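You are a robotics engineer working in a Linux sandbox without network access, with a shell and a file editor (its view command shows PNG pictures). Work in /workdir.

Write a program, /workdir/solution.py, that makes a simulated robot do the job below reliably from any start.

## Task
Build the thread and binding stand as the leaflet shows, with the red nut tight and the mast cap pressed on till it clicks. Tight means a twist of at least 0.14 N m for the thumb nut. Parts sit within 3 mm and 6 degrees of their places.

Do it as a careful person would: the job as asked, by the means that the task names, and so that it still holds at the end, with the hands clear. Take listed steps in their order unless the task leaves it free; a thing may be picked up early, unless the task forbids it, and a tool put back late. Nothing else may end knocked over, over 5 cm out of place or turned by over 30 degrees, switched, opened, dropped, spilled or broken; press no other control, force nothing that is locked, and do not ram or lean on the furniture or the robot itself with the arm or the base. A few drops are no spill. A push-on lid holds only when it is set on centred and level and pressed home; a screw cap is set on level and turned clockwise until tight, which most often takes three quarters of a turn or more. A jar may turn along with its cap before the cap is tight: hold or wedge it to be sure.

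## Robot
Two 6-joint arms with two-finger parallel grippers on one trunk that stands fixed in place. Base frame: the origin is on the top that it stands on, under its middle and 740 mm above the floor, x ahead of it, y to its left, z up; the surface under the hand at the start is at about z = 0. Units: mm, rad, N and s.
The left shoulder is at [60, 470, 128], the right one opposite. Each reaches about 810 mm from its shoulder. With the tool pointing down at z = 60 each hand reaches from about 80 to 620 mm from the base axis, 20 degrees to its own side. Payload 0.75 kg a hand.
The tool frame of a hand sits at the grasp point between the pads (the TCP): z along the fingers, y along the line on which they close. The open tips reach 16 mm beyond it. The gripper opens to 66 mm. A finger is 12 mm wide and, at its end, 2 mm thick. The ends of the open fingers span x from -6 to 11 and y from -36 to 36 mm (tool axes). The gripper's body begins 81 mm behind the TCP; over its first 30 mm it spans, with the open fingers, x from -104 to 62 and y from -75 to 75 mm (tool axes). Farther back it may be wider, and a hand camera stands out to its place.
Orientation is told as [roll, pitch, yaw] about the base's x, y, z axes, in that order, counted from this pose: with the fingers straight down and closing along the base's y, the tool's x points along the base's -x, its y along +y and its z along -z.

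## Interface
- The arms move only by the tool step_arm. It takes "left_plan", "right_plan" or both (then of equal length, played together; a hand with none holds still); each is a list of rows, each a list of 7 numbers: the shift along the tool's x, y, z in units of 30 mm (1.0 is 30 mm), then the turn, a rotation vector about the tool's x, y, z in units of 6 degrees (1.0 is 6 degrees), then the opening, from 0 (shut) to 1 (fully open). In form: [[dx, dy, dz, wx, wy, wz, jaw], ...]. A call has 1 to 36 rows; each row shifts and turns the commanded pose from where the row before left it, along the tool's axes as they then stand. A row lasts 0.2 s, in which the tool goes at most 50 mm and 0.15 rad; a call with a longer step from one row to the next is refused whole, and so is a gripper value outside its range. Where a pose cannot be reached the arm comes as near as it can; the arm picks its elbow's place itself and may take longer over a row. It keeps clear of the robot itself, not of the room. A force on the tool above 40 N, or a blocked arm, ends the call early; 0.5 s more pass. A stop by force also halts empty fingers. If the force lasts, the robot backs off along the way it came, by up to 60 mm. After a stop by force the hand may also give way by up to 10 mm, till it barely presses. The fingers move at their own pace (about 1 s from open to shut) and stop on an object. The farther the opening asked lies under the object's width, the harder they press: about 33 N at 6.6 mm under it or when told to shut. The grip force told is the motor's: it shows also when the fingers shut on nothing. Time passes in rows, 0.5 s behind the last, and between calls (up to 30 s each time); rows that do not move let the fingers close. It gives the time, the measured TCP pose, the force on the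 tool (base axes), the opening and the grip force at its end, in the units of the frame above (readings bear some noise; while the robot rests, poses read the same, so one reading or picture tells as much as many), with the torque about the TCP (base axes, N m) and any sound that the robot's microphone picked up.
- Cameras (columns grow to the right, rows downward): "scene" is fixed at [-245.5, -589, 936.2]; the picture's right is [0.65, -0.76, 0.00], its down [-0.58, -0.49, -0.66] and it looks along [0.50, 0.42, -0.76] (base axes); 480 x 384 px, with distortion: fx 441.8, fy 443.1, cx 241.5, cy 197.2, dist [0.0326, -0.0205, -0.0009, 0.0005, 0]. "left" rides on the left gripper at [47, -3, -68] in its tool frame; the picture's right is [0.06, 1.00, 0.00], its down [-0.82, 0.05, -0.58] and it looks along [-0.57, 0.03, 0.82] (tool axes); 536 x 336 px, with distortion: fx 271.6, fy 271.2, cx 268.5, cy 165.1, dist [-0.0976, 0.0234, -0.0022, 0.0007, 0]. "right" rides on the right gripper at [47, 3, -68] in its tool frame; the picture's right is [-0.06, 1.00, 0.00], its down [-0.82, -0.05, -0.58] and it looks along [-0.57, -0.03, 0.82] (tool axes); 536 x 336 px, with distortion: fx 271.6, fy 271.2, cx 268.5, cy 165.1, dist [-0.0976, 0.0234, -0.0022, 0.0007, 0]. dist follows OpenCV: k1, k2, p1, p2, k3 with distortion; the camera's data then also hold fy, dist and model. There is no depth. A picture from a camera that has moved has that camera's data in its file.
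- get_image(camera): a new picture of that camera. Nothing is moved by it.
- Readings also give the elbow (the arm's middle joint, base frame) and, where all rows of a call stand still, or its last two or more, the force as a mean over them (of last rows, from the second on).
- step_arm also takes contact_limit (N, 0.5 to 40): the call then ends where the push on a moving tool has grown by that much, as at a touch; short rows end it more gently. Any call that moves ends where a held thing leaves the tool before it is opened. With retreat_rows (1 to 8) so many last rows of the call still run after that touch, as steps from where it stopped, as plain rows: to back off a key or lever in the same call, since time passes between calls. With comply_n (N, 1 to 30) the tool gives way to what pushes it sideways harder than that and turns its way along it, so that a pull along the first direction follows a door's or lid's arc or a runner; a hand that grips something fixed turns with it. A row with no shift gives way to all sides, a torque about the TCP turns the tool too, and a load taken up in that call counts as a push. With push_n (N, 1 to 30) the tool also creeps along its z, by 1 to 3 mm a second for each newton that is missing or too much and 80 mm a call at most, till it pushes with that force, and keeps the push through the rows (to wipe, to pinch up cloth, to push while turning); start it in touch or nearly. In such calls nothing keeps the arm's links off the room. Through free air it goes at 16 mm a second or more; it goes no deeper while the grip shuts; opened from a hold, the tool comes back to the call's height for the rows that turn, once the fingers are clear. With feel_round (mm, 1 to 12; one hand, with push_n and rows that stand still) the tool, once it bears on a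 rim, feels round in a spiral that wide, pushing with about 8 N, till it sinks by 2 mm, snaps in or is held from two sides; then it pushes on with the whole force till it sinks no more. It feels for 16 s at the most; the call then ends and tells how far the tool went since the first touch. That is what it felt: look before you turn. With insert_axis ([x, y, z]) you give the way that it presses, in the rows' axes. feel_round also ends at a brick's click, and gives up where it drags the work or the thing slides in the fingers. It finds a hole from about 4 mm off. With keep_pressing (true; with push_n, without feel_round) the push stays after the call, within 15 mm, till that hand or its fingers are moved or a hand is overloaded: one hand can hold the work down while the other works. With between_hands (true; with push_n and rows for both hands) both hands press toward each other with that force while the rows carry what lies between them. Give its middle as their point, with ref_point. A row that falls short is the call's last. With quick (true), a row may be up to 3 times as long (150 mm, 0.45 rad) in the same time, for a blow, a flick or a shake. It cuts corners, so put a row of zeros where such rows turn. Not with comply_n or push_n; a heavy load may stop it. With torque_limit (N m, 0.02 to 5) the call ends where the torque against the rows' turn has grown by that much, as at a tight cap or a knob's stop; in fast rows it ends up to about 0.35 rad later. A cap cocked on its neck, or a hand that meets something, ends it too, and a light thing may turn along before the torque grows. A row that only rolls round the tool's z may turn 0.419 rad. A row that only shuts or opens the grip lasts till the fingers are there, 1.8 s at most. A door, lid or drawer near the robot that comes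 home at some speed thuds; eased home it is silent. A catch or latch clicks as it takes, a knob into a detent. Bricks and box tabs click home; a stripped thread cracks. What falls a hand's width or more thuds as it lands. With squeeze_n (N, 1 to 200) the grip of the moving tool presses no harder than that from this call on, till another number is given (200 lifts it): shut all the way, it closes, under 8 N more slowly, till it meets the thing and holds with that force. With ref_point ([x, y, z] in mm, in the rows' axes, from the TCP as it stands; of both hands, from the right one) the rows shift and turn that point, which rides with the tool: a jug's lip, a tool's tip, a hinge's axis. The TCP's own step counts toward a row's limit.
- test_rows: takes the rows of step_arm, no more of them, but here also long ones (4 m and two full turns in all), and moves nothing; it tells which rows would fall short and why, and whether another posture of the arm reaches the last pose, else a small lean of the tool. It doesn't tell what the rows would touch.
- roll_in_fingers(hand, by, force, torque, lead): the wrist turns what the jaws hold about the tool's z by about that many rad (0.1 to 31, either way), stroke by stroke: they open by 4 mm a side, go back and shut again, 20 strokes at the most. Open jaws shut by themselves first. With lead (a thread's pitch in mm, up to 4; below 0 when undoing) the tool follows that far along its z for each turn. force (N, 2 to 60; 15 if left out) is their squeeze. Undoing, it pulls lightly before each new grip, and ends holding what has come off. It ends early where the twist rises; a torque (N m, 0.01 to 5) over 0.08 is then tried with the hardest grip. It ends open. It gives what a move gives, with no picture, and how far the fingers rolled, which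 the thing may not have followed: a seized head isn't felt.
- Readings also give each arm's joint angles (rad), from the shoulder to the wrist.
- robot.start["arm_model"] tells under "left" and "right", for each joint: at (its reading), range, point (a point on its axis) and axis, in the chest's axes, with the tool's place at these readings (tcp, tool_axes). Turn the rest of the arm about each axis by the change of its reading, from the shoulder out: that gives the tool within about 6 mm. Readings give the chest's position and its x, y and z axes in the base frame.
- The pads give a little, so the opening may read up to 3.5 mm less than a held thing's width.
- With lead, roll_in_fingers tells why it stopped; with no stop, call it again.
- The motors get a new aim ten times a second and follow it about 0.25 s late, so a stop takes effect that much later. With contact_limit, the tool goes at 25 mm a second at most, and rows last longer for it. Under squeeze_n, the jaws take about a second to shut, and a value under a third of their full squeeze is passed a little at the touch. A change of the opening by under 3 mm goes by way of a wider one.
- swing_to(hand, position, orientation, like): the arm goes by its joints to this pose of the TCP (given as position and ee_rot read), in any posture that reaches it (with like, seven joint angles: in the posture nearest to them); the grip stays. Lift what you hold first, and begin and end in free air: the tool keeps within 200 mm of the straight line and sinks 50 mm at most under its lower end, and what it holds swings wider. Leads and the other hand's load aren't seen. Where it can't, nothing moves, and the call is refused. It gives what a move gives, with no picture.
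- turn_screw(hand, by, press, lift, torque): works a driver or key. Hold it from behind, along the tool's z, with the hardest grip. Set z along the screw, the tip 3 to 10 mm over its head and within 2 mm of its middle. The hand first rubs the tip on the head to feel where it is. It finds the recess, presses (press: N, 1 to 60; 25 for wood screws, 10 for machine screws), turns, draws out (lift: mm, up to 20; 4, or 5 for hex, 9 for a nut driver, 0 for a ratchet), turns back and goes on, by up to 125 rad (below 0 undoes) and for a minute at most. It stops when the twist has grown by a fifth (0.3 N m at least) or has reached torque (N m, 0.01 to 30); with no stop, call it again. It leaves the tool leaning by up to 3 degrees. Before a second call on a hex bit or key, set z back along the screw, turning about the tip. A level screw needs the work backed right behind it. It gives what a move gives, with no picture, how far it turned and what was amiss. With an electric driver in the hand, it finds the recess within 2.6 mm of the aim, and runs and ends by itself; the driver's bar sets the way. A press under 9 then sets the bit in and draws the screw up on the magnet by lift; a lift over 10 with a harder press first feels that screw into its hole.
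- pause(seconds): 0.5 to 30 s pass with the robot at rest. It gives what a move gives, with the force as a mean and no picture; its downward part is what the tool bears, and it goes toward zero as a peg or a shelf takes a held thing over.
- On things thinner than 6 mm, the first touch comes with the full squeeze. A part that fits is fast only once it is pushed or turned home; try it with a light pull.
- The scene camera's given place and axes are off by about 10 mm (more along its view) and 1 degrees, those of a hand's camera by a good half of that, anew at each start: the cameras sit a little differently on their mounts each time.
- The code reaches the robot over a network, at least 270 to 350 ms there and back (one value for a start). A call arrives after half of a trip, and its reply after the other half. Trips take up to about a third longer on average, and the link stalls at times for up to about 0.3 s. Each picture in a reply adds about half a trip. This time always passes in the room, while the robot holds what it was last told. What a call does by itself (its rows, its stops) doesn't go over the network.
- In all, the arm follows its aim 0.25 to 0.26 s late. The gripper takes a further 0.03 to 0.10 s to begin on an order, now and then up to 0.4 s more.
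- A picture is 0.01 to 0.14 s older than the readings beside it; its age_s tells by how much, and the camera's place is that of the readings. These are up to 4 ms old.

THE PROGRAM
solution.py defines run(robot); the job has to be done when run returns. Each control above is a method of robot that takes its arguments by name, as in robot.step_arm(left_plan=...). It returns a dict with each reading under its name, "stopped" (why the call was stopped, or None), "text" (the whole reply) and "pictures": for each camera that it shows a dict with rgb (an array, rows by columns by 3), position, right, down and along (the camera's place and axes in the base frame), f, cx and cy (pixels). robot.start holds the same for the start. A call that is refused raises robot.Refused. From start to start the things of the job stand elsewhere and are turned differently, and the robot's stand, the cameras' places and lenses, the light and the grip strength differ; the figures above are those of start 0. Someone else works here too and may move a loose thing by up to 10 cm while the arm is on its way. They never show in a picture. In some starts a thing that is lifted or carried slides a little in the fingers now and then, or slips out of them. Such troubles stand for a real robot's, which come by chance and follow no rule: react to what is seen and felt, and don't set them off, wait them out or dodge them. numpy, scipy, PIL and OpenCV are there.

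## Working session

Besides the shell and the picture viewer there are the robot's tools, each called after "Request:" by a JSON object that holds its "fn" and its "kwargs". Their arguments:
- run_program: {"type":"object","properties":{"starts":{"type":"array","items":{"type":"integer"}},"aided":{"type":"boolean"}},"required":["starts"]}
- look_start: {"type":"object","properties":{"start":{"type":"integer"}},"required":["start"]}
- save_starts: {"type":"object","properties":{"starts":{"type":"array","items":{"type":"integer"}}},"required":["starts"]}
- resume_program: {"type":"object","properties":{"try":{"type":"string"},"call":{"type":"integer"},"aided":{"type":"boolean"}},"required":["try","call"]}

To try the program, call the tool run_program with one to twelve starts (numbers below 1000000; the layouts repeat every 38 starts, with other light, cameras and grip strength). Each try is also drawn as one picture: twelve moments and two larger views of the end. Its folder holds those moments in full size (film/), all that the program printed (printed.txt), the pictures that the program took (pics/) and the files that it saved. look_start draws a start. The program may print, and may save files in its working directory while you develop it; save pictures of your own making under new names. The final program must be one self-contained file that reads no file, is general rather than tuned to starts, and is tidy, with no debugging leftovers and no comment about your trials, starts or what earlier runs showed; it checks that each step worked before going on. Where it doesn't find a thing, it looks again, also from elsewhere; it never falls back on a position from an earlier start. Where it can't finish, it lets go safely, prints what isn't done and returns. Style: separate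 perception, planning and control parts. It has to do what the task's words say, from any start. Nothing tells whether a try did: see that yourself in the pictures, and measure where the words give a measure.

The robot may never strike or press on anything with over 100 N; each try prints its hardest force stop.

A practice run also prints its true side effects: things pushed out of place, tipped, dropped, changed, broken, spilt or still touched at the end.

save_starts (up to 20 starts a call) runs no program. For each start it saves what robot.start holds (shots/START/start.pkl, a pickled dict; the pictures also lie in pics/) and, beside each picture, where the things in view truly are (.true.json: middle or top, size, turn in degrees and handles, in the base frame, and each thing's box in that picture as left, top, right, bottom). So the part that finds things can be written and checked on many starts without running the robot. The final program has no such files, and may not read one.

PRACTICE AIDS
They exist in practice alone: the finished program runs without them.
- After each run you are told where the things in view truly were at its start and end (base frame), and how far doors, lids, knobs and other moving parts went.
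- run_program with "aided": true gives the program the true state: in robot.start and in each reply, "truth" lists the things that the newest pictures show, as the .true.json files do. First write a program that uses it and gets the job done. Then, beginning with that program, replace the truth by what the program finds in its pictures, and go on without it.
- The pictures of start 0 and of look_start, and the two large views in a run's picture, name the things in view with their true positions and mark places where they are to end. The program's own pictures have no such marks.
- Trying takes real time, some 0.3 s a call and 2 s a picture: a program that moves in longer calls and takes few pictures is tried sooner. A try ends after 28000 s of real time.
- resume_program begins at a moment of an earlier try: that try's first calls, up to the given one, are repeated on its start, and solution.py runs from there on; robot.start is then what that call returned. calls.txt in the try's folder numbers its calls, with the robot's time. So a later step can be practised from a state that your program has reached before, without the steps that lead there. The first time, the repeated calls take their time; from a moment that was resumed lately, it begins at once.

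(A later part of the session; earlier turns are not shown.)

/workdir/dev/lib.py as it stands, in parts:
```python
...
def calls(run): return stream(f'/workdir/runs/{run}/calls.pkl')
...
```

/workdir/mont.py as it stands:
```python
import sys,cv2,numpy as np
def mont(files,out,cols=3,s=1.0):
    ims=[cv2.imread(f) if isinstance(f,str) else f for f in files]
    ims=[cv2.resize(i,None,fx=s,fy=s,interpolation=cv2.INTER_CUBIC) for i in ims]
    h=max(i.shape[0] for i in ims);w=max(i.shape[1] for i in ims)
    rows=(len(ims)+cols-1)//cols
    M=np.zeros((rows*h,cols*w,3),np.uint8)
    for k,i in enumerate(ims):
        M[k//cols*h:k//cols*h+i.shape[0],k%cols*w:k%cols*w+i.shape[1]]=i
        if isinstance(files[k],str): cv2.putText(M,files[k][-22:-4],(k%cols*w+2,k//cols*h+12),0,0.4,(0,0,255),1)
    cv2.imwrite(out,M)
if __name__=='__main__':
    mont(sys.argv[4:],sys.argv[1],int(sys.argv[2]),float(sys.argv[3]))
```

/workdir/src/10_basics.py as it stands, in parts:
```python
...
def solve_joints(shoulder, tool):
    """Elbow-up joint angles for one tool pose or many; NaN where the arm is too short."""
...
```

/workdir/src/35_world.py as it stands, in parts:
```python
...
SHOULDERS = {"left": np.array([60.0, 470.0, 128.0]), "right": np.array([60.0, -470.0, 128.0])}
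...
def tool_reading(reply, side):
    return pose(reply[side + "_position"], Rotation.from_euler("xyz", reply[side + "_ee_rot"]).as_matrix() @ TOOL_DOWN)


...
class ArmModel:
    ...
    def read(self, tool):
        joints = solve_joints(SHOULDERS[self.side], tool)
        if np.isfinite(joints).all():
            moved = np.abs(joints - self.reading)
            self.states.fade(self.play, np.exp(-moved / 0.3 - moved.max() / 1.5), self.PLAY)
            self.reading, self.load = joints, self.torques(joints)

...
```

Request:
{"fn": "run_program", "kwargs": {"starts": [0,1,2,3,7,11,15,19,21,28,29,34]}}

```text
start 0: the program ran to its end; ended at 1127 s after 545 calls; force stops 0; side effects: stand brake is still touched; picture: runs/021_start0/film.png
truly, at the start (base frame, mm): spool pin middle [405.0, 90.0, 56.0], turned -90.0 degrees; cone plate middle [97.0, 271.0, 8.0], turned -28.0 degrees; foam ring middle [257.0, 233.0, 5.0], turned 45.0 degrees; cone holder middle [455.0, -18.0, 21.0], turned -1.0 degrees; blue thread cone middle [193.0, 402.0, 60.0], turned -123.0 degrees; spool pin middle [405.0, 42.0, 56.0], turned -90.0 degrees; cone plate middle [384.0, 232.0, 8.0], turned -84.0 degrees; foam ring middle [142.0, -346.0, 5.0], turned -144.0 degrees; cone holder middle [180.0, -156.0, 21.0], turned 46.0 degrees; yellow thread cone middle [412.0, 426.0, 60.0], turned 166.0 degrees; felt brake ring middle [396.0, -587.0, 4.0], turned -97.0 degrees; reel disc middle [290.0, -339.0, 8.0], turned -173.0 degrees; reel disc middle [447.0, -414.0, 8.0], turned 89.0 degrees; small binding roll middle [283.0, -488.0, 11.0], turned -80.0 degrees; brass collar middle [399.0, -286.0, 6.0], turned 160.0 degrees; square mast middle [405.0,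 138.0, 129.0], turned -90.0 degrees
truly, at the end (base frame, mm): cone plate middle [290.0, -27.0, 40.0], turned -7.0 degrees; foam ring middle [289.0, 97.0, 40.0], turned 27.0 degrees; blue thread cone middle [290.0, 98.0, 105.0], turned -154.0 degrees; cone plate middle [290.0, 97.0, 40.0], turned -115.0 degrees; foam ring middle [290.0, -27.0, 40.0], turned -54.0 degrees; yellow thread cone middle [292.0, -29.0, 105.0], turned 105.0 degrees; felt brake ring middle [291.0, -170.0, 129.0], turned -20.0 degrees; reel disc middle [290.0, -339.0, 8.0], turned -173.0 degrees; reel disc middle [447.0, -414.0, 8.0], turned 89.0 degrees; small binding roll middle [283.0, -488.0, 11.0], turned -80.0 degrees; brass collar middle [399.0, -286.0, 6.0], turned 160.0 degrees; square mast middle [405.0, 138.0, 129.0], turned -90.0 degrees; guide arm middle [417.0, -126.0, 6.0], turned -80.0 degrees; thumb nut middle [484.0, -119.0, 8.0], turned 67.0 degrees; mast cap middle [191.0, -89.0, 8.0], turned 119.0 degrees; stand foot middle [290.0, -48.0, 49.0], turned -90.0 degrees
crash Setback('the left hand fell short')

start 1: the program ran to its end; ended at 3190 s after 809 calls; force stops 0; side effects: none; picture: runs/021_start1/film.png
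truly, at the start (base frame, mm): spool pin middle [475.0, 157.0, 56.0], turned -90.0 degrees; cone plate middle [199.0, 207.0, 8.0], turned -62.0 degrees; foam ring middle [167.0, -69.0, 5.0], turned 126.0 degrees; cone holder middle [100.0, -251.0, 21.0], turned -26.0 degrees; blue thread cone middle [363.0, 306.0, 60.0], turned -101.0 degrees; spool pin middle [475.0, 109.0, 56.0], turned -90.0 degrees; cone plate middle [358.0, 431.0, 8.0], turned 152.0 degrees; foam ring middle [169.0, 97.0, 5.0], turned 176.0 degrees; cone holder middle [173.0, -223.0, 21.0], turned -172.0 degrees; yellow thread cone middle [533.0, 294.0, 60.0], turned -173.0 degrees; felt brake ring middle [137.0, -362.0, 4.0], turned -28.0 degrees; reel disc middle [328.0, -285.0, 8.0], turned -90.0 degrees; reel disc middle [494.0, -284.0, 8.0], turned -89.0 degrees; small binding roll middle [368.0, -579.0, 11.0], turned 175.0 degrees; brass collar middle [398.0, -435.0, 6.0], turned -168.0 degrees; square mast middle [475.0, 205.0, 129.0], turned -90.0 degrees
truly, at the end (base frame, mm): cone plate middle [340.0, 147.0, 40.0], turned -49.0 degrees; foam ring middle [341.0, 23.0, 40.0], turned 140.0 degrees; blue thread cone middle [341.0, 146.0, 105.0], turned -132.0 degrees; cone plate middle [340.0, 23.0, 40.0], turned 92.0 degrees; foam ring middle [340.0, 147.0, 40.0], turned -154.0 degrees; yellow thread cone middle [341.0, 22.0, 105.0], turned -173.0 degrees; reel disc middle [340.0, -120.0, 40.0], turned -168.0 degrees; reel disc middle [340.0, -120.0, 65.0], turned 137.0 degrees; brass collar middle [340.0, -120.0, 78.0], turned 41.0 degrees; square mast middle [340.0, 85.0, 138.0], turned 180.0 degrees; guide arm middle [340.0, 85.0, 246.0], turned -93.0 degrees; thumb nut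 middle [340.0, -120.0, 93.0], turned 57.0 degrees; mast cap middle [340.0, 85.0, 261.0], turned -131.0 degrees; pin block middle [475.0, 156.0, 19.0], turned -90.0 degrees
all done

start 2: the program ran to its end; ended at 2036 s after 772 calls; force stops 0; side effects: none; picture: runs/021_start2/film.png
truly, at the start (base frame, mm): spool pin middle [416.0, 168.0, 56.0], turned -81.0 degrees; cone plate middle [252.0, 376.0, 8.0], turned 148.0 degrees; foam ring middle [149.0, 168.0, 5.0], turned 73.0 degrees; cone holder middle [152.0, -1.0, 21.0], turned -169.0 degrees; blue thread cone middle [76.0, 325.0, 60.0], turned 92.0 degrees; spool pin middle [423.0, 120.0, 56.0], turned -81.0 degrees; cone plate middle [415.0, 346.0, 8.0], turned -6.0 degrees; foam ring middle [91.0, 75.0, 5.0], turned -90.0 degrees; cone holder middle [141.0, -138.0, 21.0], turned 27.0 degrees; yellow thread cone middle [507.0, 526.0, 60.0], turned -157.0 degrees; felt brake ring middle [407.0, -450.0, 4.0], turned 35.0 degrees; reel disc middle [281.0, -239.0, 8.0], turned -91.0 degrees; reel disc middle [438.0, -217.0, 8.0], turned -2.0 degrees; small binding roll middle [226.0, -461.0, 11.0], turned -132.0 degrees; brass collar middle [340.0, -404.0, 6.0], turned -13.0 degrees; square mast middle [409.0, 215.0, 129.0], turned -81.0 degrees
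truly, at the end (base frame, mm): cone plate middle [290.0, 73.0, 40.0], turned 117.0 degrees; blue thread cone middle [289.0, 196.0, 105.0], turned 138.0 degrees; cone plate middle [290.0, 197.0, 40.0], turned -35.0 degrees; yellow thread cone middle [290.0, 75.0, 105.0], turned 142.0 degrees; reel disc middle [290.0, -70.0, 65.0], turned -76.0 degrees; reel disc middle [290.0, -70.0, 40.0], turned 27.0 degrees; small binding roll middle [290.0, -70.0, 46.0], turned -11.0 degrees; brass collar middle [290.0, -70.0, 78.0], turned 28.0 degrees; square mast middle [290.0, 135.0, 138.0], turned -90.0 degrees; guide arm middle [290.0, 135.0, 246.0], turned 89.0 degrees; thumb nut middle [290.0, -70.0, 93.0], turned 50.0 degrees; mast cap middle [290.0, 135.0, 261.0], turned -104.0 degrees; pin block middle [416.0, 168.0, 19.0], turned -82.0 degrees
all done

start 3: the program ran to its end; ended at 1947 s after 764 calls; force stops 0; side effects: none; picture: runs/021_start3/film.png
truly, at the start (base frame, mm): spool pin middle [450.0, -39.0, 56.0], turned -87.0 degrees; cone plate middle [323.0, 114.0, 8.0], turned -87.0 degrees; foam ring middle [220.0, 273.0, 5.0], turned 176.0 degrees; cone holder middle [190.0, -460.0, 21.0], turned -42.0 degrees; blue thread cone middle [344.0, 299.0, 60.0], turned -100.0 degrees; spool pin middle [452.0, -87.0, 56.0], turned -87.0 degrees; cone plate middle [451.0, 160.0, 8.0], turned -104.0 degrees; foam ring middle [203.0, -49.0, 5.0], turned 122.0 degrees; cone holder middle [523.0, -240.0, 21.0], turned -92.0 degrees; yellow thread cone middle [566.0, 78.0, 60.0], turned 160.0 degrees; felt brake ring middle [456.0, -705.0, 4.0], turned 139.0 degrees; reel disc middle [303.0, -440.0, 8.0], turned -88.0 degrees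; reel disc middle [485.0, -465.0, 8.0], turned -88.0 degrees; small binding roll middle [329.0, -660.0, 11.0], turned 46.0 degrees; brass collar middle [491.0, -574.0, 6.0], turned -129.0 degrees; square mast middle [447.0, 9.0, 129.0], turned -87.0 degrees
truly, at the end (base frame, mm): cone plate middle [340.0, -127.0, 40.0], turned -102.0 degrees; foam ring middle [340.0, -127.0, 40.0], turned 87.0 degrees; blue thread cone middle [342.0, -3.0, 105.0], turned -134.0 degrees; cone plate middle [341.0, -3.0, 40.0], turned -119.0 degrees; foam ring middle [341.0, -3.0, 40.0], turned 135.0 degrees; yellow thread cone middle [342.0, -128.0, 105.0], turned 142.0 degrees; reel disc middle [340.0, -270.0, 65.0], turned -72.0 degrees; reel disc middle [340.0, -270.0, 40.0], turned -57.0 degrees; small binding roll middle [339.0, -269.0, 46.0], turned 119.0 degrees; brass collar middle [340.0, -270.0, 78.0], turned -82.0 degrees; square mast middle [340.0, -65.0, 138.0], turned -90.0 degrees; guide arm middle [340.0, -64.0, 246.0], turned 90.0 degrees; thumb nut middle [340.0, -270.0, 93.0], turned -43.0 degrees; mast cap middle [340.0, -65.0, 261.0], turned -29.0 degrees; stand foot middle [340.0, -147.0, 49.0], turned -90.0 degrees
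all done

start 7: the program ran to its end; ended at 2272 s after 888 calls; force stops 0; side effects: none; picture: runs/021_start7/film.png
truly, at the start (base frame, mm): spool pin middle [491.0, 129.0, 56.0], turned -65.0 degrees; cone plate middle [70.0, 181.0, 8.0], turned 25.0 degrees; foam ring middle [185.0, 90.0, 5.0], turned 3.0 degrees; cone holder middle [108.0, 14.0, 21.0], turned -154.0 degrees; blue thread cone middle [648.0, 227.0, 60.0], turned -150.0 degrees; spool pin middle [511.0, 86.0, 56.0], turned -65.0 degrees; cone plate middle [318.0, 296.0, 8.0], turned 151.0 degrees; foam ring middle [183.0, 2.0, 5.0], turned 0.0 degrees; cone holder middle [115.0, -72.0, 21.0], turned 175.0 degrees; yellow thread cone middle [321.0, 461.0, 60.0], turned -172.0 degrees; felt brake ring middle [536.0, -528.0, 4.0], turned -147.0 degrees; reel disc middle [337.0, -304.0, 8.0], turned 11.0 degrees; reel disc middle [495.0, -295.0, 8.0], turned -90.0 degrees; small binding roll middle [301.0, -468.0, 11.0], turned 96.0 degrees; brass collar middle [218.0, -69.0, 6.0], turned 113.0 degrees; square mast middle [471.0, 173.0, 129.0], turned -65.0 degrees
truly, at the end (base frame, mm): cone plate middle [340.0, 147.0, 40.0], turned 70.0 degrees; blue thread cone middle [340.0, 149.0, 105.0], turned -165.0 degrees; cone plate middle [340.0, 23.0, 40.0], turned 118.0 degrees; foam ring middle [339.0, 22.0, 40.0], turned -17.0 degrees; yellow thread cone middle [340.0, 21.0, 105.0], turned 128.0 degrees; reel disc middle [340.0, -120.0, 40.0], turned 42.0 degrees; reel disc middle [340.0, -120.0, 65.0], turned -60.0 degrees; brass collar middle [340.0, -120.0, 78.0], turned 41.0 degrees; square mast middle [340.0, 85.0, 138.0], turned -90.0 degrees; guide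 arm middle [340.0, 85.0, 246.0], turned -92.0 degrees; thumb nut middle [340.0, -120.0, 93.0], turned 126.0 degrees; mast cap middle [340.0, 85.0, 261.0], turned -178.0 degrees
all done

start 11: the program ran to its end; ended at 2004 s after 819 calls; force stops 0; side effects: none; picture: runs/021_start11/film.png
truly, at the start (base frame, mm): spool pin middle [413.0, 37.0, 56.0], turned -96.0 degrees; cone plate middle [93.0, 185.0, 8.0], turned -77.0 degrees; foam ring middle [103.0, 9.0, 5.0], turned -34.0 degrees; cone holder middle [164.0, -193.0, 21.0], turned -107.0 degrees; blue thread cone middle [559.0, 125.0, 60.0], turned -5.0 degrees; spool pin middle [408.0, -11.0, 56.0], turned -96.0 degrees; cone plate middle [330.0, 252.0, 8.0], turned 136.0 degrees; foam ring middle [37.0, -98.0, 5.0], turned -29.0 degrees; cone holder middle [71.0, -264.0, 21.0], turned -4.0 degrees; yellow thread cone middle [481.0, 234.0, 60.0], turned -100.0 degrees; felt brake ring middle [426.0, -460.0, 4.0], turned 61.0 degrees; reel disc middle [268.0, -368.0, 8.0], turned 179.0 degrees; reel disc middle [447.0, -334.0, 8.0], turned -92.0 degrees; small binding roll middle [443.0, -582.0, 11.0], turned -133.0 degrees; brass collar middle [402.0, -163.0, 6.0], turned -95.0 degrees; square mast middle [418.0, 84.0, 129.0], turned -96.0 degrees
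truly, at the end (base frame, mm): cone plate middle [290.0, -27.0, 40.0], turned -41.0 degrees; foam ring middle [291.0, 97.0, 40.0], turned 47.0 degrees; blue thread cone middle [292.0, 96.0, 105.0], turned -36.0 degrees; cone plate middle [291.0, 97.0, 40.0], turned 122.0 degrees; foam ring middle [290.0, -27.0, 40.0], turned -119.0 degrees; yellow thread cone middle [293.0, -27.0, 105.0], turned -130.0 degrees; reel disc middle [290.0, -170.0, 65.0], turned -151.0 degrees; reel disc middle [290.0, -170.0, 40.0], turned -47.0 degrees; small binding roll middle [289.0, -171.0, 46.0], turned -71.0 degrees; brass collar middle [290.0, -170.0, 78.0], turned -49.0 degrees; square mast middle [290.0, 35.0, 138.0], turned -180.0 degrees; guide arm middle [290.0, 35.0, 246.0], turned -90.0 degrees; thumb nut middle [290.0, -170.0, 93.0], turned 157.0 degrees; mast cap middle [290.0, 35.0, 261.0], turned -174.0 degrees
all done

start 15: the program did not end by itself; ended at 139 s after 45 calls; force stops 0; side effects: none; picture: runs/021_start15/film.png
truly, at the start (base frame, mm): spool pin middle [412.0, 41.0, 56.0], turned -92.0 degrees; cone plate middle [73.0, 309.0, 8.0], turned -30.0 degrees; foam ring middle [177.0, 161.0, 5.0], turned 68.0 degrees; cone holder middle [123.0, -352.0, 21.0], turned 89.0 degrees; blue thread cone middle [303.0, 258.0, 60.0], turned -13.0 degrees; spool pin middle [410.0, -7.0, 56.0], turned -92.0 degrees; cone plate middle [521.0, 222.0, 8.0], turned -68.0 degrees; foam ring middle [151.0, -194.0, 5.0], turned 22.0 degrees; cone holder middle [154.0, -98.0, 21.0], turned 109.0 degrees; yellow thread cone middle [408.0, 396.0, 60.0], turned 172.0 degrees; felt brake ring middle [426.0, -443.0, 4.0], turned 161.0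 degrees; reel disc middle [255.0, -372.0, 8.0], turned -73.0 degrees; reel disc middle [439.0, -306.0, 8.0], turned -85.0 degrees; small binding roll middle [302.0, -536.0, 11.0], turned 26.0 degrees; brass collar middle [496.0, 99.0, 6.0], turned -66.0 degrees; square mast middle [414.0, 89.0, 129.0], turned -92.0 degrees
truly, at the end (base frame, mm): spool pin middle [412.0, 41.0, 56.0], turned -92.0 degrees; cone plate middle [73.0, 309.0, 8.0], turned -30.0 degrees; foam ring middle [177.0, 161.0, 5.0], turned 68.0 degrees; cone holder middle [123.0, -352.0, 21.0], turned 89.0 degrees; blue thread cone middle [303.0, 258.0, 60.0], turned -13.0 degrees; spool pin middle [410.0, -7.0, 56.0], turned -92.0 degrees; cone plate middle [521.0, 222.0, 8.0], turned -68.0 degrees; foam ring middle [151.0, -194.0, 5.0], turned 22.0 degrees; cone holder middle [154.0, -98.0, 21.0], turned 109.0 degrees; yellow thread cone middle [408.0, 396.0, 60.0], turned 172.0 degrees; felt brake ring middle [426.0, -443.0, 4.0], turned 161.0 degrees; reel disc middle [255.0, -372.0, 8.0], turned -73.0 degrees; reel disc middle [439.0, -306.0, 8.0], turned -85.0 degrees; small binding roll middle [302.0, -536.0, 11.0], turned 26.0 degrees; brass collar middle [496.0, 99.0, 6.0], turned -66.0 degrees; square mast middle [414.0, 89.0, 129.0], turned -92.0 degrees

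start 19: the program ran to its end; ended at 1711 s after 727 calls; force stops 0; side effects: none; picture: runs/021_start19/film.png
truly, at the start (base frame, mm): spool pin middle [478.0, 71.0, 56.0], turned -87.0 degrees; cone plate middle [240.0, 231.0, 8.0], turned -45.0 degrees; foam ring middle [209.0, 94.0, 5.0], turned -93.0 degrees; cone holder middle [180.0, -217.0, 21.0], turned -98.0 degrees; blue thread cone middle [307.0, 461.0, 60.0], turned -109.0 degrees; spool pin middle [480.0, 23.0, 56.0], turned -87.0 degrees; cone plate middle [598.0, 287.0, 8.0], turned -62.0 degrees; foam ring middle [158.0, -54.0, 5.0], turned -167.0 degrees; cone holder middle [267.0, -448.0, 21.0], turned -93.0 degrees; yellow thread cone middle [407.0, 310.0, 60.0], turned -144.0 degrees; felt brake ring middle [235.0, -272.0, 4.0], turned 80.0 degrees; reel disc middle [340.0, -342.0, 8.0], turned 0.0 degrees; reel disc middle [495.0, -345.0, 8.0], turned -90.0 degrees; small binding roll middle [449.0, -552.0, 11.0], turned -159.0 degrees; brass collar middle [164.0, -379.0, 6.0], turned 7.0 degrees; square mast middle [475.0, 119.0, 129.0], turned -87.0 degrees
truly, at the end (base frame, mm): cone plate middle [340.0, 97.0, 40.0], turned -45.0 degrees; blue thread cone middle [340.0, 98.0, 105.0], turned -155.0 degrees; cone plate middle [340.0, -28.0, 40.0], turned -106.0 degrees; foam ring middle [340.0, -29.0, 40.0], turned 178.0 degrees; yellow thread cone middle [340.0, -28.0, 105.0], turned -174.0 degrees; reel disc middle [340.0, -170.0, 65.0], turned 14.0 degrees; reel disc middle [340.0, -170.0, 40.0], turned -60.0 degrees; brass collar middle [340.0, -170.0, 78.0], turned 7.0 degrees; square mast middle [340.0, 35.0, 138.0], turned -180.0 degrees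; guide arm middle [340.0, 35.0, 246.0], turned 89.0 degrees; thumb nut middle [340.0, -170.0, 93.0], turned -161.0 degrees; mast cap middle [340.0, 35.0, 261.0], turned -44.0 degrees
all done

start 21: the program ran to its end; ended at 1978 s after 760 calls; force stops 0; side effects: none; picture: runs/021_start21/film.png
truly, at the start (base frame, mm): spool pin middle [486.0, 159.0, 56.0], turned -74.0 degrees; cone plate middle [339.0, 316.0, 8.0], turned -84.0 degrees; foam ring middle [134.0, 324.0, 5.0], turned 8.0 degrees; cone holder middle [155.0, -217.0, 21.0], turned 130.0 degrees; blue thread cone middle [203.0, 418.0, 60.0], turned -161.0 degrees; spool pin middle [500.0, 113.0, 56.0], turned -74.0 degrees; cone plate middle [611.0, 245.0, 8.0], turned -152.0 degrees; foam ring middle [195.0, 101.0, 5.0], turned 4.0 degrees; cone holder middle [120.0, -74.0, 21.0], turned 27.0 degrees; yellow thread cone middle [449.0, 437.0, 60.0], turned -43.0 degrees; felt brake ring middle [401.0, -502.0, 4.0], turned -97.0 degrees; reel disc middle [296.0, -317.0, 8.0], turned -86.0 degrees; reel disc middle [473.0, -317.0, 8.0], turned -109.0 degrees; small binding roll middle [113.0, -344.0, 11.0], turned 0.0 degrees; brass collar middle [432.0, 33.0, 6.0], turned 80.0 degrees; square mast middle [472.0, 205.0, 129.0], turned -74.0 degrees
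truly, at the end (base frame, mm): cone plate middle [341.0, 147.0, 40.0], turned -98.0 degrees; foam ring middle [340.0, 23.0, 40.0], turned -23.0 degrees; blue thread cone middle [340.0, 146.0, 105.0], turned 169.0 degrees; cone plate middle [340.0, 23.0, 40.0], turned 163.0 degrees; foam ring middle [341.0, 148.0, 40.0], turned 19.0 degrees; yellow thread cone middle [341.0, 22.0, 105.0], turned -104.0 degrees; reel disc middle [340.0, -120.0, 65.0], turned -68.0 degrees; reel disc middle [340.0, -120.0, 40.0], turned -80.0 degrees; brass collar middle [340.0, -120.0, 78.0], turned 110.0 degrees; square mast middle [340.0, 85.0, 138.0], turned -90.0 degrees; guide arm middle [340.0, 85.0, 246.0], turned -91.0 degrees; thumb nut middle [340.0, -120.0, 93.0], turned 121.0 degrees; mast cap middle [340.0, 85.0, 261.0], turned 70.0 degrees; pin block middle [486.0, 159.0, 19.0], turned -73.0 degrees
all done

start 28: the program ran to its end; ended at 1179 s after 558 calls; force stops 0; side effects: none; picture: runs/021_start28/film.png
truly, at the start (base frame, mm): spool pin middle [475.0, 95.0, 56.0], turned -90.0 degrees; cone plate middle [283.0, 241.0, 8.0], turned -11.0 degrees; foam ring middle [164.0, 326.0, 5.0], turned -131.0 degrees; cone holder middle [204.0, -306.0, 21.0], turned -1.0 degrees; blue thread cone middle [385.0, 359.0, 60.0], turned 57.0 degrees; spool pin middle [475.0, 47.0, 56.0], turned -90.0 degrees; cone plate middle [581.0, 144.0, 8.0], turned -108.0 degrees; foam ring middle [161.0, 180.0, 5.0], turned 52.0 degrees; cone holder middle [502.0, -215.0, 21.0], turned 150.0 degrees; yellow thread cone middle [562.0, 382.0, 60.0], turned -155.0 degrees; felt brake ring middle [243.0, -468.0, 4.0], turned 105.0 degrees; reel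 disc middle [322.0, -340.0, 8.0], turned -85.0 degrees; reel disc middle [485.0, -344.0, 8.0], turned -98.0 degrees; small binding roll middle [512.0, -590.0, 11.0], turned -103.0 degrees; brass collar middle [97.0, -352.0, 6.0], turned 132.0 degrees; square mast middle [475.0, 143.0, 129.0], turned -90.0 degrees
truly, at the end (base frame, mm): cone plate middle [340.0, 97.0, 40.0], turned -9.0 degrees; foam ring middle [341.0, -28.0, 40.0], turned 5.0 degrees; blue thread cone middle [339.0, 99.0, 105.0], turned 13.0 degrees; cone plate middle [340.0, -28.0, 40.0], turned -108.0 degrees; foam ring middle [339.0, 98.0, 40.0], turned 145.0 degrees; yellow thread cone middle [340.0, -28.0, 105.0], turned 166.0 degrees; reel disc middle [322.0, -340.0, 8.0], turned -85.0 degrees; reel disc middle [340.0, -170.0, 40.0], turned -69.0 degrees; small binding roll middle [339.0, -169.0, 46.0], turned -42.0 degrees; square mast middle [475.0, 143.0, 129.0], turned -90.0 degrees; guide arm middle [451.0, -89.0, 6.0], turned -94.0 degrees; thumb nut middle [517.0, -22.0, 8.0], turned 167.0 degrees; stand foot middle [340.0, -48.0, 49.0], turned -90.0 degrees; pin block middle [475.0, 95.0, 19.0], turned -90.0 degrees; leaflet middle [675.0, -178.0, 133.0], turned -88.0 degrees
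crash Setback('the left hand fell short')

start 29: the program ran to its end; ended at 1962 s after 783 calls; force stops 0; side effects: none; picture: runs/021_start29/film.png
truly, at the start (base frame, mm): spool pin middle [516.0, 66.0, 56.0], turned -68.0 degrees; cone plate middle [325.0, 225.0, 8.0], turned -83.0 degrees; foam ring middle [47.0, -194.0, 5.0], turned -44.0 degrees; cone holder middle [225.0, -206.0, 21.0], turned -90.0 degrees; blue thread cone middle [206.0, 208.0, 60.0], turned 9.0 degrees; spool pin middle [534.0, 22.0, 56.0], turned -68.0 degrees; cone plate middle [468.0, 263.0, 8.0], turned -32.0 degrees; foam ring middle [141.0, 106.0, 5.0], turned 59.0 degrees; cone holder middle [209.0, -460.0, 21.0], turned -88.0 degrees; yellow thread cone middle [609.0, 291.0, 60.0], turned -73.0 degrees; felt brake ring middle [572.0, -556.0, 4.0], turned -92.0 degrees; reel disc middle [339.0, -408.0, 8.0], turned -90.0 degrees; reel disc middle [490.0, -400.0, 8.0], turned -86.0 degrees; small binding roll middle [333.0, -603.0, 11.0], turned 134.0 degrees; brass collar middle [140.0, -182.0, 6.0], turned -114.0 degrees; square mast middle [498.0, 111.0, 129.0], turned -68.0 degrees
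truly, at the end (base frame, mm): cone plate middle [340.0, 47.0, 40.0], turned -98.0 degrees; foam ring middle [340.0, -76.0, 40.0], turned -73.0 degrees; blue thread cone middle [341.0, 48.0, 105.0], turned 10.0 degrees; cone plate middle [340.0, -77.0, 40.0], turned -61.0 degrees; foam ring middle [340.0, 47.0, 40.0], turned 75.0 degrees; yellow thread cone middle [340.0, -77.0, 105.0], turned -117.0 degrees; reel disc middle [341.0, -220.0, 65.0], turned -58.0 degrees; reel disc middle [340.0, -220.0, 40.0], turned -56.0 degrees; small binding roll middle [340.0, -220.0, 46.0], turned -152.0 degrees; brass collar middle [340.0, -220.0, 78.0], turned -142.0 degrees; square mast middle [340.0, -15.0, 138.0], turned -90.0 degrees; guide arm middle [340.0, -15.0, 246.0], turned 90.0 degrees; thumb nut middle [340.0, -220.0, 93.0], turned 137.0 degrees; mast cap middle [340.0, -15.0, 261.0], turned -61.0 degrees; stand foot middle [340.0, -97.0, 49.0], turned -90.0 degrees
all done

start 34: the program ran to its end; ended at 2856 s after 834 calls; force stops 0; side effects: none; picture: runs/021_start34/film.png
truly, at the start (base frame, mm): spool pin middle [402.0, -17.0, 56.0], turned -72.0 degrees; cone plate middle [249.0, 209.0, 8.0], turned 128.0 degrees; foam ring middle [96.0, 224.0, 5.0], turned -53.0 degrees; cone holder middle [140.0, 70.0, 21.0], turned 35.0 degrees; blue thread cone middle [55.0, 329.0, 60.0], turned 48.0 degrees; spool pin middle [417.0, -62.0, 56.0], turned -72.0 degrees; cone plate middle [413.0, 136.0, 8.0], turned -142.0 degrees; foam ring middle [111.0, -119.0, 5.0], turned 24.0 degrees; cone holder middle [129.0, -270.0, 21.0], turned 42.0 degrees; yellow thread cone middle [464.0, 342.0, 60.0], turned -172.0 degrees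; felt brake ring middle [426.0, -561.0, 4.0], turned -77.0 degrees; reel disc middle [236.0, -433.0, 8.0], turned -97.0 degrees; reel disc middle [404.0, -399.0, 8.0], turned -86.0 degrees; small binding roll middle [277.0, -607.0, 11.0], turned -136.0 degrees; brass collar middle [350.0, -256.0, 6.0], turned -124.0 degrees; square mast middle [387.0, 29.0, 129.0], turned -72.0 degrees
truly, at the end (base frame, mm): cone plate middle [241.0, 47.0, 40.0], turned 128.0 degrees; foam ring middle [240.0, 47.0, 40.0], turned 7.0 degrees; blue thread cone middle [241.0, 46.0, 105.0], turned 62.0 degrees; cone plate middle [240.0, -78.0, 40.0], turned -172.0 degrees; foam ring middle [240.0, -78.0, 40.0], turned -7.0 degrees; yellow thread cone middle [241.0, -77.0, 105.0], turned 127.0 degrees; reel disc middle [240.0, -220.0, 65.0], turned -51.0 degrees; reel disc middle [240.0, -220.0, 40.0], turned -41.0 degrees; small binding roll middle [241.0, -220.0, 46.0], turned -45.0 degrees; brass collar middle [240.0, -220.0, 78.0], turned -34.0 degrees; square mast middle [240.0, -15.0, 138.0], turned -90.0 degrees; guide arm middle [240.0, -15.0, 246.0], turned 90.0 degrees; thumb nut middle [240.0, -220.0, 93.0], turned -75.0 degrees; mast cap middle [240.0, -15.0, 261.0], turned -167.0 degrees; leaflet middle [584.0, -200.0, 133.0], turned -90.0 degrees; stand foot middle [240.0, -98.0, 49.0], turned -90.0 degrees
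all done
```

```bash
cd /workdir && for s in 0 1 2 3 7 11 15 19 21 28 29 34; do echo "== $s: $(grep -c ' down ' runs/021_start$s/trace.txt) downs; $(grep CHECKP runs/021_start$s/trace.txt | tail -1)"; grep 'SETBACK\|CRASH\|REFUSED\|TEXT' runs/021_start$s/trace.txt | grep -v 'twist at the wrist' | cut -c1-200 | head -24; done; tail -5 runs/021_start15/trace.txt; cat runs/021_start15/printed.txt; tail -3 runs/021_start15/calls.txt; dmesg 2>/dev/null | tail -3
```

```text
== 0: 20 downs; 489 CHECKPOINT 10 cpu 291.086
181   TEXT stopped in row 12 (left hand): the held thing left the tool; the commanded pose is now the measured one 
182 SETBACK the left hand was stopped in row 12 (left hand): the held thing left the tool; the commanded pose is now the measured one
183 SETBACK in recovery the plate is not in the fingers
506 SETBACK the left hand fell short
510 SETBACK in recovery the left hand fell short
512 SETBACK the left hand fell short
515 SETBACK in recovery the left hand fell short
517 SETBACK the left hand fell short
520 SETBACK in recovery the left hand fell short
522 SETBACK the left hand fell short
525 SETBACK in recovery the left hand fell short
527 SETBACK the left hand fell short
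530 SETBACK in recovery the left hand fell short
532 SETBACK the left hand fell short
535 SETBACK in recovery the left hand fell short
537 SETBACK the left hand fell short
540 SETBACK in recovery the left hand fell short
542 SETBACK the left hand fell short
545 SETBACK in recovery the left hand fell short
545 CRASH Traceback (most recent call last):
== 1: 20 downs; 805 CHECKPOINT 19 cpu 361.097
261 SETBACK the holder is not where it was
652 SETBACK the nut is not home
676 SETBACK the nut is not home
== 2: 20 downs; 768 CHECKPOINT 19 cpu 346.827
624 SETBACK the nut is not home
== 3: 19 downs; 760 CHECKPOINT 19 cpu 366.278
480   TEXT stopped in row 1 (right hand): the held thing left the tool; the commanded pose is now the measured one 
481 SETBACK the right hand was stopped in row 1 (right hand): the held thing left the tool; the commanded pose is now the measured one
482 SETBACK in recovery the roll is not in the fingers
618   TEXT the grip shut on nothing 
627 SETBACK the nut is not home
== 7: 31 downs; 884 CHECKPOINT 19 cpu 363.523
680 SETBACK the nut is not home
698   TEXT the grip shut on nothing 
703 SETBACK the nut is not home
== 11: 19 downs; 815 CHECKPOINT 19 cpu 363.827
155 SETBACK the plate is not in the fingers
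524 SETBACK the left hand fell short
672 SETBACK the nut is not home
== 15: 0 downs; 42 CHECKPOINT 0 cpu 43.304
== 19: 19 downs; 723 CHECKPOINT 19 cpu 325.412
== 21: 19 downs; 756 CHECKPOINT 19 cpu 355.413
411 SETBACK the felt is not where it was
630 SETBACK the nut is not home
== 28: 14 downs; 542 CHECKPOINT 13 cpu 283.07
387   TEXT stopped in row 11 (left hand): the held thing left the tool; the commanded pose is now the measured one 
388 SETBACK the left hand was stopped in row 11 (left hand): the held thing left the tool; the commanded pose is now the measured one
389 SETBACK in recovery the yellow cone is not in the fingers
544 SETBACK the left hand fell short
546 SETBACK the left hand fell short
548 SETBACK the left hand fell short
550 SETBACK the left hand fell short
552 SETBACK the left hand fell short
554 SETBACK the left hand fell short
556 SETBACK the left hand fell short
558 SETBACK the left hand fell short
558 CRASH Traceback (most recent call last):
== 29: 22 downs; 779 CHECKPOINT 19 cpu 343.847
648 SETBACK the nut is not home
== 34: 27 downs; 830 CHECKPOINT 19 cpu 395.803
192 SETBACK the right hand fell short
682   TEXT the grip shut on nothing 
691 SETBACK the nut is not home
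42 CHECKPOINT 0 cpu 43.304
42 start 15 [np.float64(764.0), np.float64(-736.0)] [('socket', [0.0, 0.0]), ('mast socket', [0.0]), ('stud', [0.0]), ('rack', [np.float64(7.0)]), ('leaflet', [0.0]), ('pin', [np.float64(4.8), np.float64(4.8)]), ('plate', [np.float64(18.3), np.float64(9.5)]), ('foam', [np.float64(27.7), np.float64(19.2)]), ('holder', [np.float64(21.0), np.float64(7.4)]), ('blue cone', [np.float64(20.9)]), ('yellow cone', [np.float64(19.5)]), ('felt', [np.float64(20.8)]), ('disc', [np.float64(19.4), np.float64(13.9)]), ('roll', [np.float64(12.9)]), ('collar', [np.float64(27.7)]), ('nut', [np.float64(30.0)]), ('mast', [np.float64(5.2)]), ('guide', [np.float64(29.2)]), ('cap', [np.float64(15.6)]), ('base', [np.float64(30.2)])]
42 ===== 0 pin
42 carry right -2.061 [418.3   -5.09   6.  ] 57.301 14.923 False
43    move left 9 err [ 0.61  0.56 -0.39] F [6.6, -1.7, 3.3] 65.9
43 89.6 s step_arm
44 106.2 s swing_to
45 139.3 s step_arm
```

```bash
cd /workdir && cat > dev/j.py <<'E'
# j.py run side a b : joint readings of a stretch of calls
exec(open('/workdir/dev/lib.py').read())
run,h,a,b=sys.argv[1],sys.argv[2],int(sys.argv[3]),int(sys.argv[4])
for n,nm,k,r in calls(run):
    if n>b: break
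    if n>=a and nm!='get_image':
        if h+'_position' not in r: print(n,nm,r.get('refused') or r.get('text')); continue
        q=np.array(r[h+'_joint angles'])[[0,1,3,4,5,6]]
        print(n,nm,{kk:(len(v) if kk.endswith('plan') else v if kk!='position' and kk!='orientation' else np.round(v,2)) for kk,v in k.items()},round(r['time_s']),r['stopped'],r[h+'_position'],q,'mine',solve_joints(SHOULDERS[h],tool_reading(r,h)),r[h+'_ft_force'],r[h+'_opening'],r.get('heard',''))
E
python dev/j.py 021_start0 left 500 516 | cut -c1-330; python dev/j.py 021_start28 left 530 548 | cut -c1-330; python dev/j.py 021_start11 left 519 528 | cut -c1-330;  python dev/j.py 021_start34 right 186 196 | cut -c1-330
```

```text
500 step_arm {'right_plan': 19} 1061 None [280.3, 432.9, 304.8] [ 0.18 -0.29  1.63 -0.01  2.   -0.03] mine [-0.18 -0.29  1.63  0.01  2.    0.03] [0.4, 0.4, 0.0] 62.3 
502 step_arm {'right_plan': 3} 1064 None [280.4, 432.9, 304.8] [ 0.18 -0.29  1.63 -0.01  2.   -0.03] mine [-0.18 -0.29  1.63  0.01  2.    0.03] [0.0, -0.3, 0.8] 62.3 
503 step_arm {'left_plan': 22} 1069 None [294.2, -21.9, 225.4] [ 1.05  0.38  1.13  0.23  1.24 -0.59] mine [-1.05  0.38  1.13 -0.23  1.23  0.59] [0.0, -0.9, 2.8] 66.2 
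505 step_arm {'left_plan': 27} 1077 None [137.6, -124.8, 167.1] [ 1.69  0.83  0.7  -0.85  1.5   1.4 ] mine [-1.69  0.83  0.71  0.85  1.5  -1.4 ] [2.1, 14.7, -1.7] 66.2 
506 swing_to {'hand': 'left', 'position': array([ 138.54, -125.22,  186.18]), 'orientation': array([ 0.02, -0.88, -0.31])} 1078 None [138.2, -125.1, 170.1] [ 1.69  0.83  0.69 -0.85  1.5   1.39] mine [-1.69  0.83  0.69  0.86  1.5  -1.39] [1.4, 10.0, -3.2] 66.2 
507 step_arm {'right_plan': 4} 1079 None [138.2, -125.1, 170.4] [ 1.69  0.83  0.69 -0.85  1.5   1.39] mine [-1.69  0.83  0.69  0.86  1.5  -1.39] [0.8, 3.8, -1.1] 66.2 
508 step_arm {'right_plan': 4} 1081 None [138.2, -125.2, 170.5] [ 1.69  0.83  0.69 -0.85  1.5   1.39] mine [-1.69  0.83  0.69  0.86  1.5  -1.39] [0.9, 2.7, -0.8] 66.2 
509 step_arm {'left_plan': 32} 1082 None [132.2, -123.3, 182.0] [ 1.71  0.83  0.66 -0.86  1.54  1.38] mine [-1.71  0.83  0.66  0.86  1.54 -1.38] [0.2, -3.8, -3.0] 66.2 
510 swing_to {'hand': 'left', 'position': array([ 133.22, -123.17,  200.96]), 'orientation': array([ 0.01, -0.88, -0.29])} 1084 None [132.7, -123.4, 183.7] [ 1.71  0.83  0.66 -0.86  1.54  1.38] mine [-1.71  0.83  0.66  0.86  1.54 -1.38] [-0.2, -7.5, 2.0] 66.2 
511 step_arm {'left_plan': 32} 1085 None [132.7, -123.2, 184.0] [ 1.71  0.83  0.66 -0.86  1.54  1.38] mine [-1.71  0.83  0.65  0.87  1.54 -1.38] [1.2, 6.6, -3.7] 66.2 
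512 swing_to {'hand': 'left', 'position': array([ 133.73, -123.  ,  202.96]), 'orientation': array([ 0.  , -0.89, -0.28])} 1086 None [132.5, -123.3, 184.1] [ 1.71  0.83  0.66 -0.86  1.54  1.38] mine [-1.71  0.83  0.65  0.87  1.54 -1.38] [-0.6, 0.2, -1.8] 66.2 
513 step_arm {'right_plan': 4} 1088 None [132.5, -123.3, 184.4] [ 1.71  0.83  0.66 -0.86  1.54  1.38] mine [-1.71  0.83  0.66  0.86  1.53 -1.38] [-0.7, 0.1, -1.2] 66.2 
514 step_arm {'left_plan': 32} 1089 None [133.2, -123.4, 185.7] [ 1.71  0.83  0.66 -0.87  1.54  1.38] mine [-1.71  0.83  0.66  0.87  1.53 -1.38] [-0.2, -5.1, -0.1] 66.2 
515 swing_to {'hand': 'left', 'position': array([ 134.23, -123.16,  204.67]), 'orientation': array([ 0.  , -0.89, -0.28])} 1090 None [133.1, -123.5, 186.0] [ 1.71  0.83  0.65 -0.87  1.54  1.38] mine [-1.71  0.83  0.65  0.87  1.54 -1.38] [0.3, 0.4, -1.2] 66.2 
516 step_arm {'left_plan': 32} 1091 None [133.1, -123.3, 187.0] [ 1.71  0.83  0.65 -0.87  1.54  1.38] mine [-1.71  0.83  0.65  0.87  1.54 -1.38] [1.5, 2.3, -3.3] 66.2 
530 step_arm {'right_plan': 2} 1133 None [160.0, -117.7, 160.6] [ 1.66  0.79  0.83 -0.89  1.44  1.46] mine [-1.66  0.79  0.83  0.89  1.44 -1.46] [0.8, 7.9, 0.4] 65.8 
531 step_arm {'right_plan': 2} 1134 None [160.0, -117.8, 160.5] [ 1.66  0.79  0.83 -0.89  1.44  1.46] mine [-1.66  0.79  0.82  0.89  1.44 -1.46] [-0.1, 7.5, -0.5] 65.8 
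532 step_arm {'right_plan': 2} 1136 None [160.1, -117.8, 160.5] [ 1.66  0.79  0.83 -0.89  1.44  1.46] mine [-1.66  0.79  0.82  0.89  1.44 -1.46] [1.6, 7.1, 0.2] 65.8 
533 step_arm {'right_plan': 4} 1137 None [160.1, -117.8, 160.4] [ 1.66  0.79  0.83 -0.89  1.44  1.46] mine [-1.66  0.79  0.82  0.89  1.44 -1.46] [1.2, 6.1, -1.7] 65.8 
534 step_arm {'right_plan': 4} 1139 None [160.1, -117.8, 160.3] [ 1.66  0.79  0.83 -0.89  1.44  1.46] mine [-1.66  0.79  0.82  0.9   1.44 -1.46] [1.1, 5.2, -0.4] 65.8 
535 step_arm {'right_plan': 4} 1141 None [160.1, -117.9, 160.2] [ 1.66  0.79  0.82 -0.89  1.44  1.46] mine [-1.66  0.79  0.82  0.9   1.44 -1.46] [0.8, 4.3, -0.6] 65.8 
536 step_arm {'right_plan': 2} 1142 None [160.2, -117.9, 160.2] [ 1.66  0.79  0.82 -0.89  1.44  1.46] mine [-1.66  0.79  0.82  0.9   1.44 -1.46] [0.5, 4.5, -1.7] 65.8 
537 step_arm {'right_plan': 2} 1143 None [160.2, -117.9, 160.1] [ 1.66  0.79  0.82 -0.89  1.44  1.46] mine [-1.66  0.79  0.82  0.9   1.44 -1.46] [0.8, 5.2, -0.4] 65.8 
538 step_arm {'right_plan': 2} 1144 None [160.2, -117.9, 160.0] [ 1.66  0.79  0.82 -0.89  1.44  1.46] mine [-1.66  0.79  0.82  0.9   1.44 -1.46] [0.7, 4.5, 0.5] 65.8 
540 step_arm {'right_plan': 1} 1147 None [160.2, -117.9, 159.9] [ 1.66  0.79  0.82 -0.89  1.44  1.46] mine [-1.66  0.79  0.83  0.9   1.43 -1.46] [0.0, 3.7, -0.1] 65.8 
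541 step_arm {'right_plan': 7} 1150 None [160.2, -117.9, 159.8] [ 1.66  0.79  0.82 -0.89  1.44  1.46] mine [-1.66  0.79  0.82  0.9   1.44 -1.46] [-0.3, 3.3, 1.0] 65.8 
543 step_arm {'left_plan': 32} 1153 None [132.1, -112.5, 188.7] [ 1.72  0.78  0.75 -0.9   1.53  1.44] mine [-1.72  0.78  0.75  0.9   1.53 -1.44] [-0.3, -1.3, -4.6] 65.8 
544 swing_to {'hand': 'left', 'position': array([ 134.06, -112.64,  206.7 ]), 'orientation': array([ 0.01, -0.92, -0.27])} 1158 None [135.4, -112.0, 198.0] [ 1.71  0.76  0.75  2.24 -1.53 -1.71] mine [-1.71  0.76  0.75  0.9   1.53 -1.44] [2.5, 16.3, -1.9] 65.8 
545 step_arm {'left_plan': 32} 1160 None [106.7, -107.7, 223.4] [ 1.77  0.78  0.63  2.22 -1.63 -1.75] mine [-1.77  0.78  0.64  0.92  1.63 -1.39] [2.9, 12.4, -2.8] 65.8 
546 swing_to {'hand': 'left', 'position': array([ 108.86, -106.52,  240.91]), 'orientation': array([-0.02, -0.93, -0.24])} 1161 None [106.8, -108.2, 223.7] [ 1.77  0.78  0.63  2.22 -1.62 -1.75] mine [-1.77  0.78  0.64  0.92  1.63 -1.4 ] [-2.5, -11.1, 2.4] 65.8 
547 step_arm {'left_plan': 31} 1163 None [106.8, -108.2, 223.8] [ 1.77  0.78  0.64  2.22 -1.62 -1.75] mine [-1.77  0.78  0.64  0.92  1.63 -1.4 ] [-1.2, -7.5, 0.1] 65.8 
548 swing_to {'hand': 'left', 'position': array([ 108.96, -107.01,  241.34]), 'orientation': array([-0.02, -0.93, -0.24])} 1164 None [106.7, -108.4, 224.1] [ 1.77  0.78  0.64  2.22 -1.62 -1.75] mine [-1.77  0.78  0.64  0.92  1.62 -1.39] [0.7, 2.6, -2.4] 65.8 
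520 step_arm {'right_plan': 3} 1095 None [289.2, 426.1, 304.2] [ 0.12 -0.27  1.61  0.09  1.98 -0.01] mine [-0.12 -0.27  1.61 -0.09  1.98  0.01] [0.0, -0.1, -0.6] 65.8 
521 step_arm {'left_plan': 21} 1100 None [206.2, -10.4, 192.5] [ 1.33  0.1   1.7  -0.22  0.7   0.5 ] mine [-1.33  0.1   1.7   0.22  0.7  -0.5 ] [-0.7, 1.2, 3.3] 65.8 
523 step_arm {'left_plan': 15} 1106 None [126.1, -105.8, 163.1] [ 1.69  0.72  0.87 -0.73  1.45  1.47] mine [-1.69  0.72  0.87  0.73  1.45 -1.47] [2.6, 15.0, -2.2] 65.8 
524 swing_to {'hand': 'left', 'position': array([ 127.68, -106.24,  181.47]), 'orientation': array([-0.06, -0.75, -0.23])} 1107 None [127.4, -106.1, 164.4] [ 1.69  0.72  0.87 -0.73  1.45  1.47] mine [-1.69  0.72  0.87  0.74  1.45 -1.47] [-0.9, -9.5, 0.7] 65.8 
525 step_arm {'right_plan': 4} 1109 None [127.3, -106.0, 164.6] [ 1.69  0.72  0.87 -0.73  1.45  1.47] mine [-1.69  0.72  0.87  0.74  1.45 -1.47] [-1.9, -7.5, 1.6] 65.8 
526 step_arm {'left_plan': 34} 1116 None [290.1, 427.5, 302.8] [ 0.12 -0.26  1.62  0.07  1.98 -0.01] mine [-0.12 -0.26  1.62 -0.08  1.98  0.  ] [7.7, -1.3, 4.6] 65.8 
527 swing_to {'hand': 'left', 'position': array([289.14, 427.81, 306.34]), 'orientation': array([-0.08,  0.17, -0.15])} 1118 None [289.6, 427.6, 302.8] [ 0.12 -0.27  1.62  0.08  1.98 -0.01] mine [-0.12 -0.27  1.62 -0.08  1.98  0.01] [-1.7, -0.3, -3.2] 65.8 
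528 step_arm {'right_plan': 15} 1122 None [289.7, 427.6, 303.1] [ 0.12 -0.27  1.62  0.08  1.98 -0.01] mine [-0.12 -0.27  1.62 -0.08  1.98  0.01] [-1.5, 0.3, -2.6] 65.8 
186 step_arm {'left_plan': 14} 591 None [283.9, -423.8, 300.8] [ 0.16 -0.28  1.64  0.06  1.98 -0.04] mine [ 0.16 -0.28  1.64  0.06  1.98 -0.04] [0.1, -0.1, -1.0] 65.8 
188 step_arm {'left_plan': 3} 598 None [283.9, -423.8, 300.7] [ 0.16 -0.28  1.64  0.06  1.98 -0.04] mine [ 0.16 -0.28  1.64  0.06  1.98 -0.04] [0.2, 0.2, 0.3] 65.8 
189 step_arm {'right_plan': 18} 603 None [244.4, -77.1, 186.4] [ 0.96 -0.08  1.97  0.6   0.74 -0.95] mine [ 0.96 -0.08  1.97  0.61  0.74 -0.96] [0.6, 1.0, 3.9] 65.8 
191 step_arm {'right_plan': 29} 614 None [93.9, 20.5, 178.6] [ 1.76  0.52  1.13 -0.67  1.63  1.78] mine [ 1.76  0.52  1.13 -0.67  1.63  1.78] [2.2, -10.8, -1.7] 65.8 
192 swing_to {'hand': 'right', 'position': array([ 94.77,  21.09, 191.38]), 'orientation': array([ 0.04, -0.68, -0.04])} 616 None [94.2, 20.9, 178.8] [ 1.76  0.52  1.13 -0.67  1.63  1.78] mine [ 1.76  0.52  1.13 -0.67  1.63  1.78] [-1.2, 3.0, 0.6] 65.8 
193 step_arm {'left_plan': 4} 619 None [94.2, 20.9, 179.0] [ 1.76  0.52  1.13 -0.67  1.63  1.78] mine [ 1.76  0.52  1.13 -0.67  1.63  1.78] [0.0, 2.6, 0.6] 65.8 
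194 step_arm {'left_plan': 4} 621 None [94.4, 20.9, 179.0] [ 1.76  0.52  1.13 -0.67  1.63  1.78] mine [ 1.76  0.52  1.13 -0.67  1.63  1.78] [-0.3, 1.8, -0.2] 65.8 
195 step_arm {'right_plan': 32} 630 None [285.4, -423.7, 300.5] [ 0.16 -0.28  1.64  0.05  1.97 -0.04] mine [ 0.16 -0.28  1.64  0.05  1.97 -0.04] [7.3, 1.1, 3.7] 65.8 
196 swing_to {'hand': 'right', 'position': array([ 284.35, -423.86,  304.13]), 'orientation': array([0.06, 0.17, 0.22])} 632 None [285.0, -423.8, 300.2] [ 0.16 -0.28  1.64  0.05  1.97 -0.04] mine [ 0.16 -0.28  1.64  0.05  1.97 -0.04] [-2.8, -1.0, -2.5] 65.8 
```

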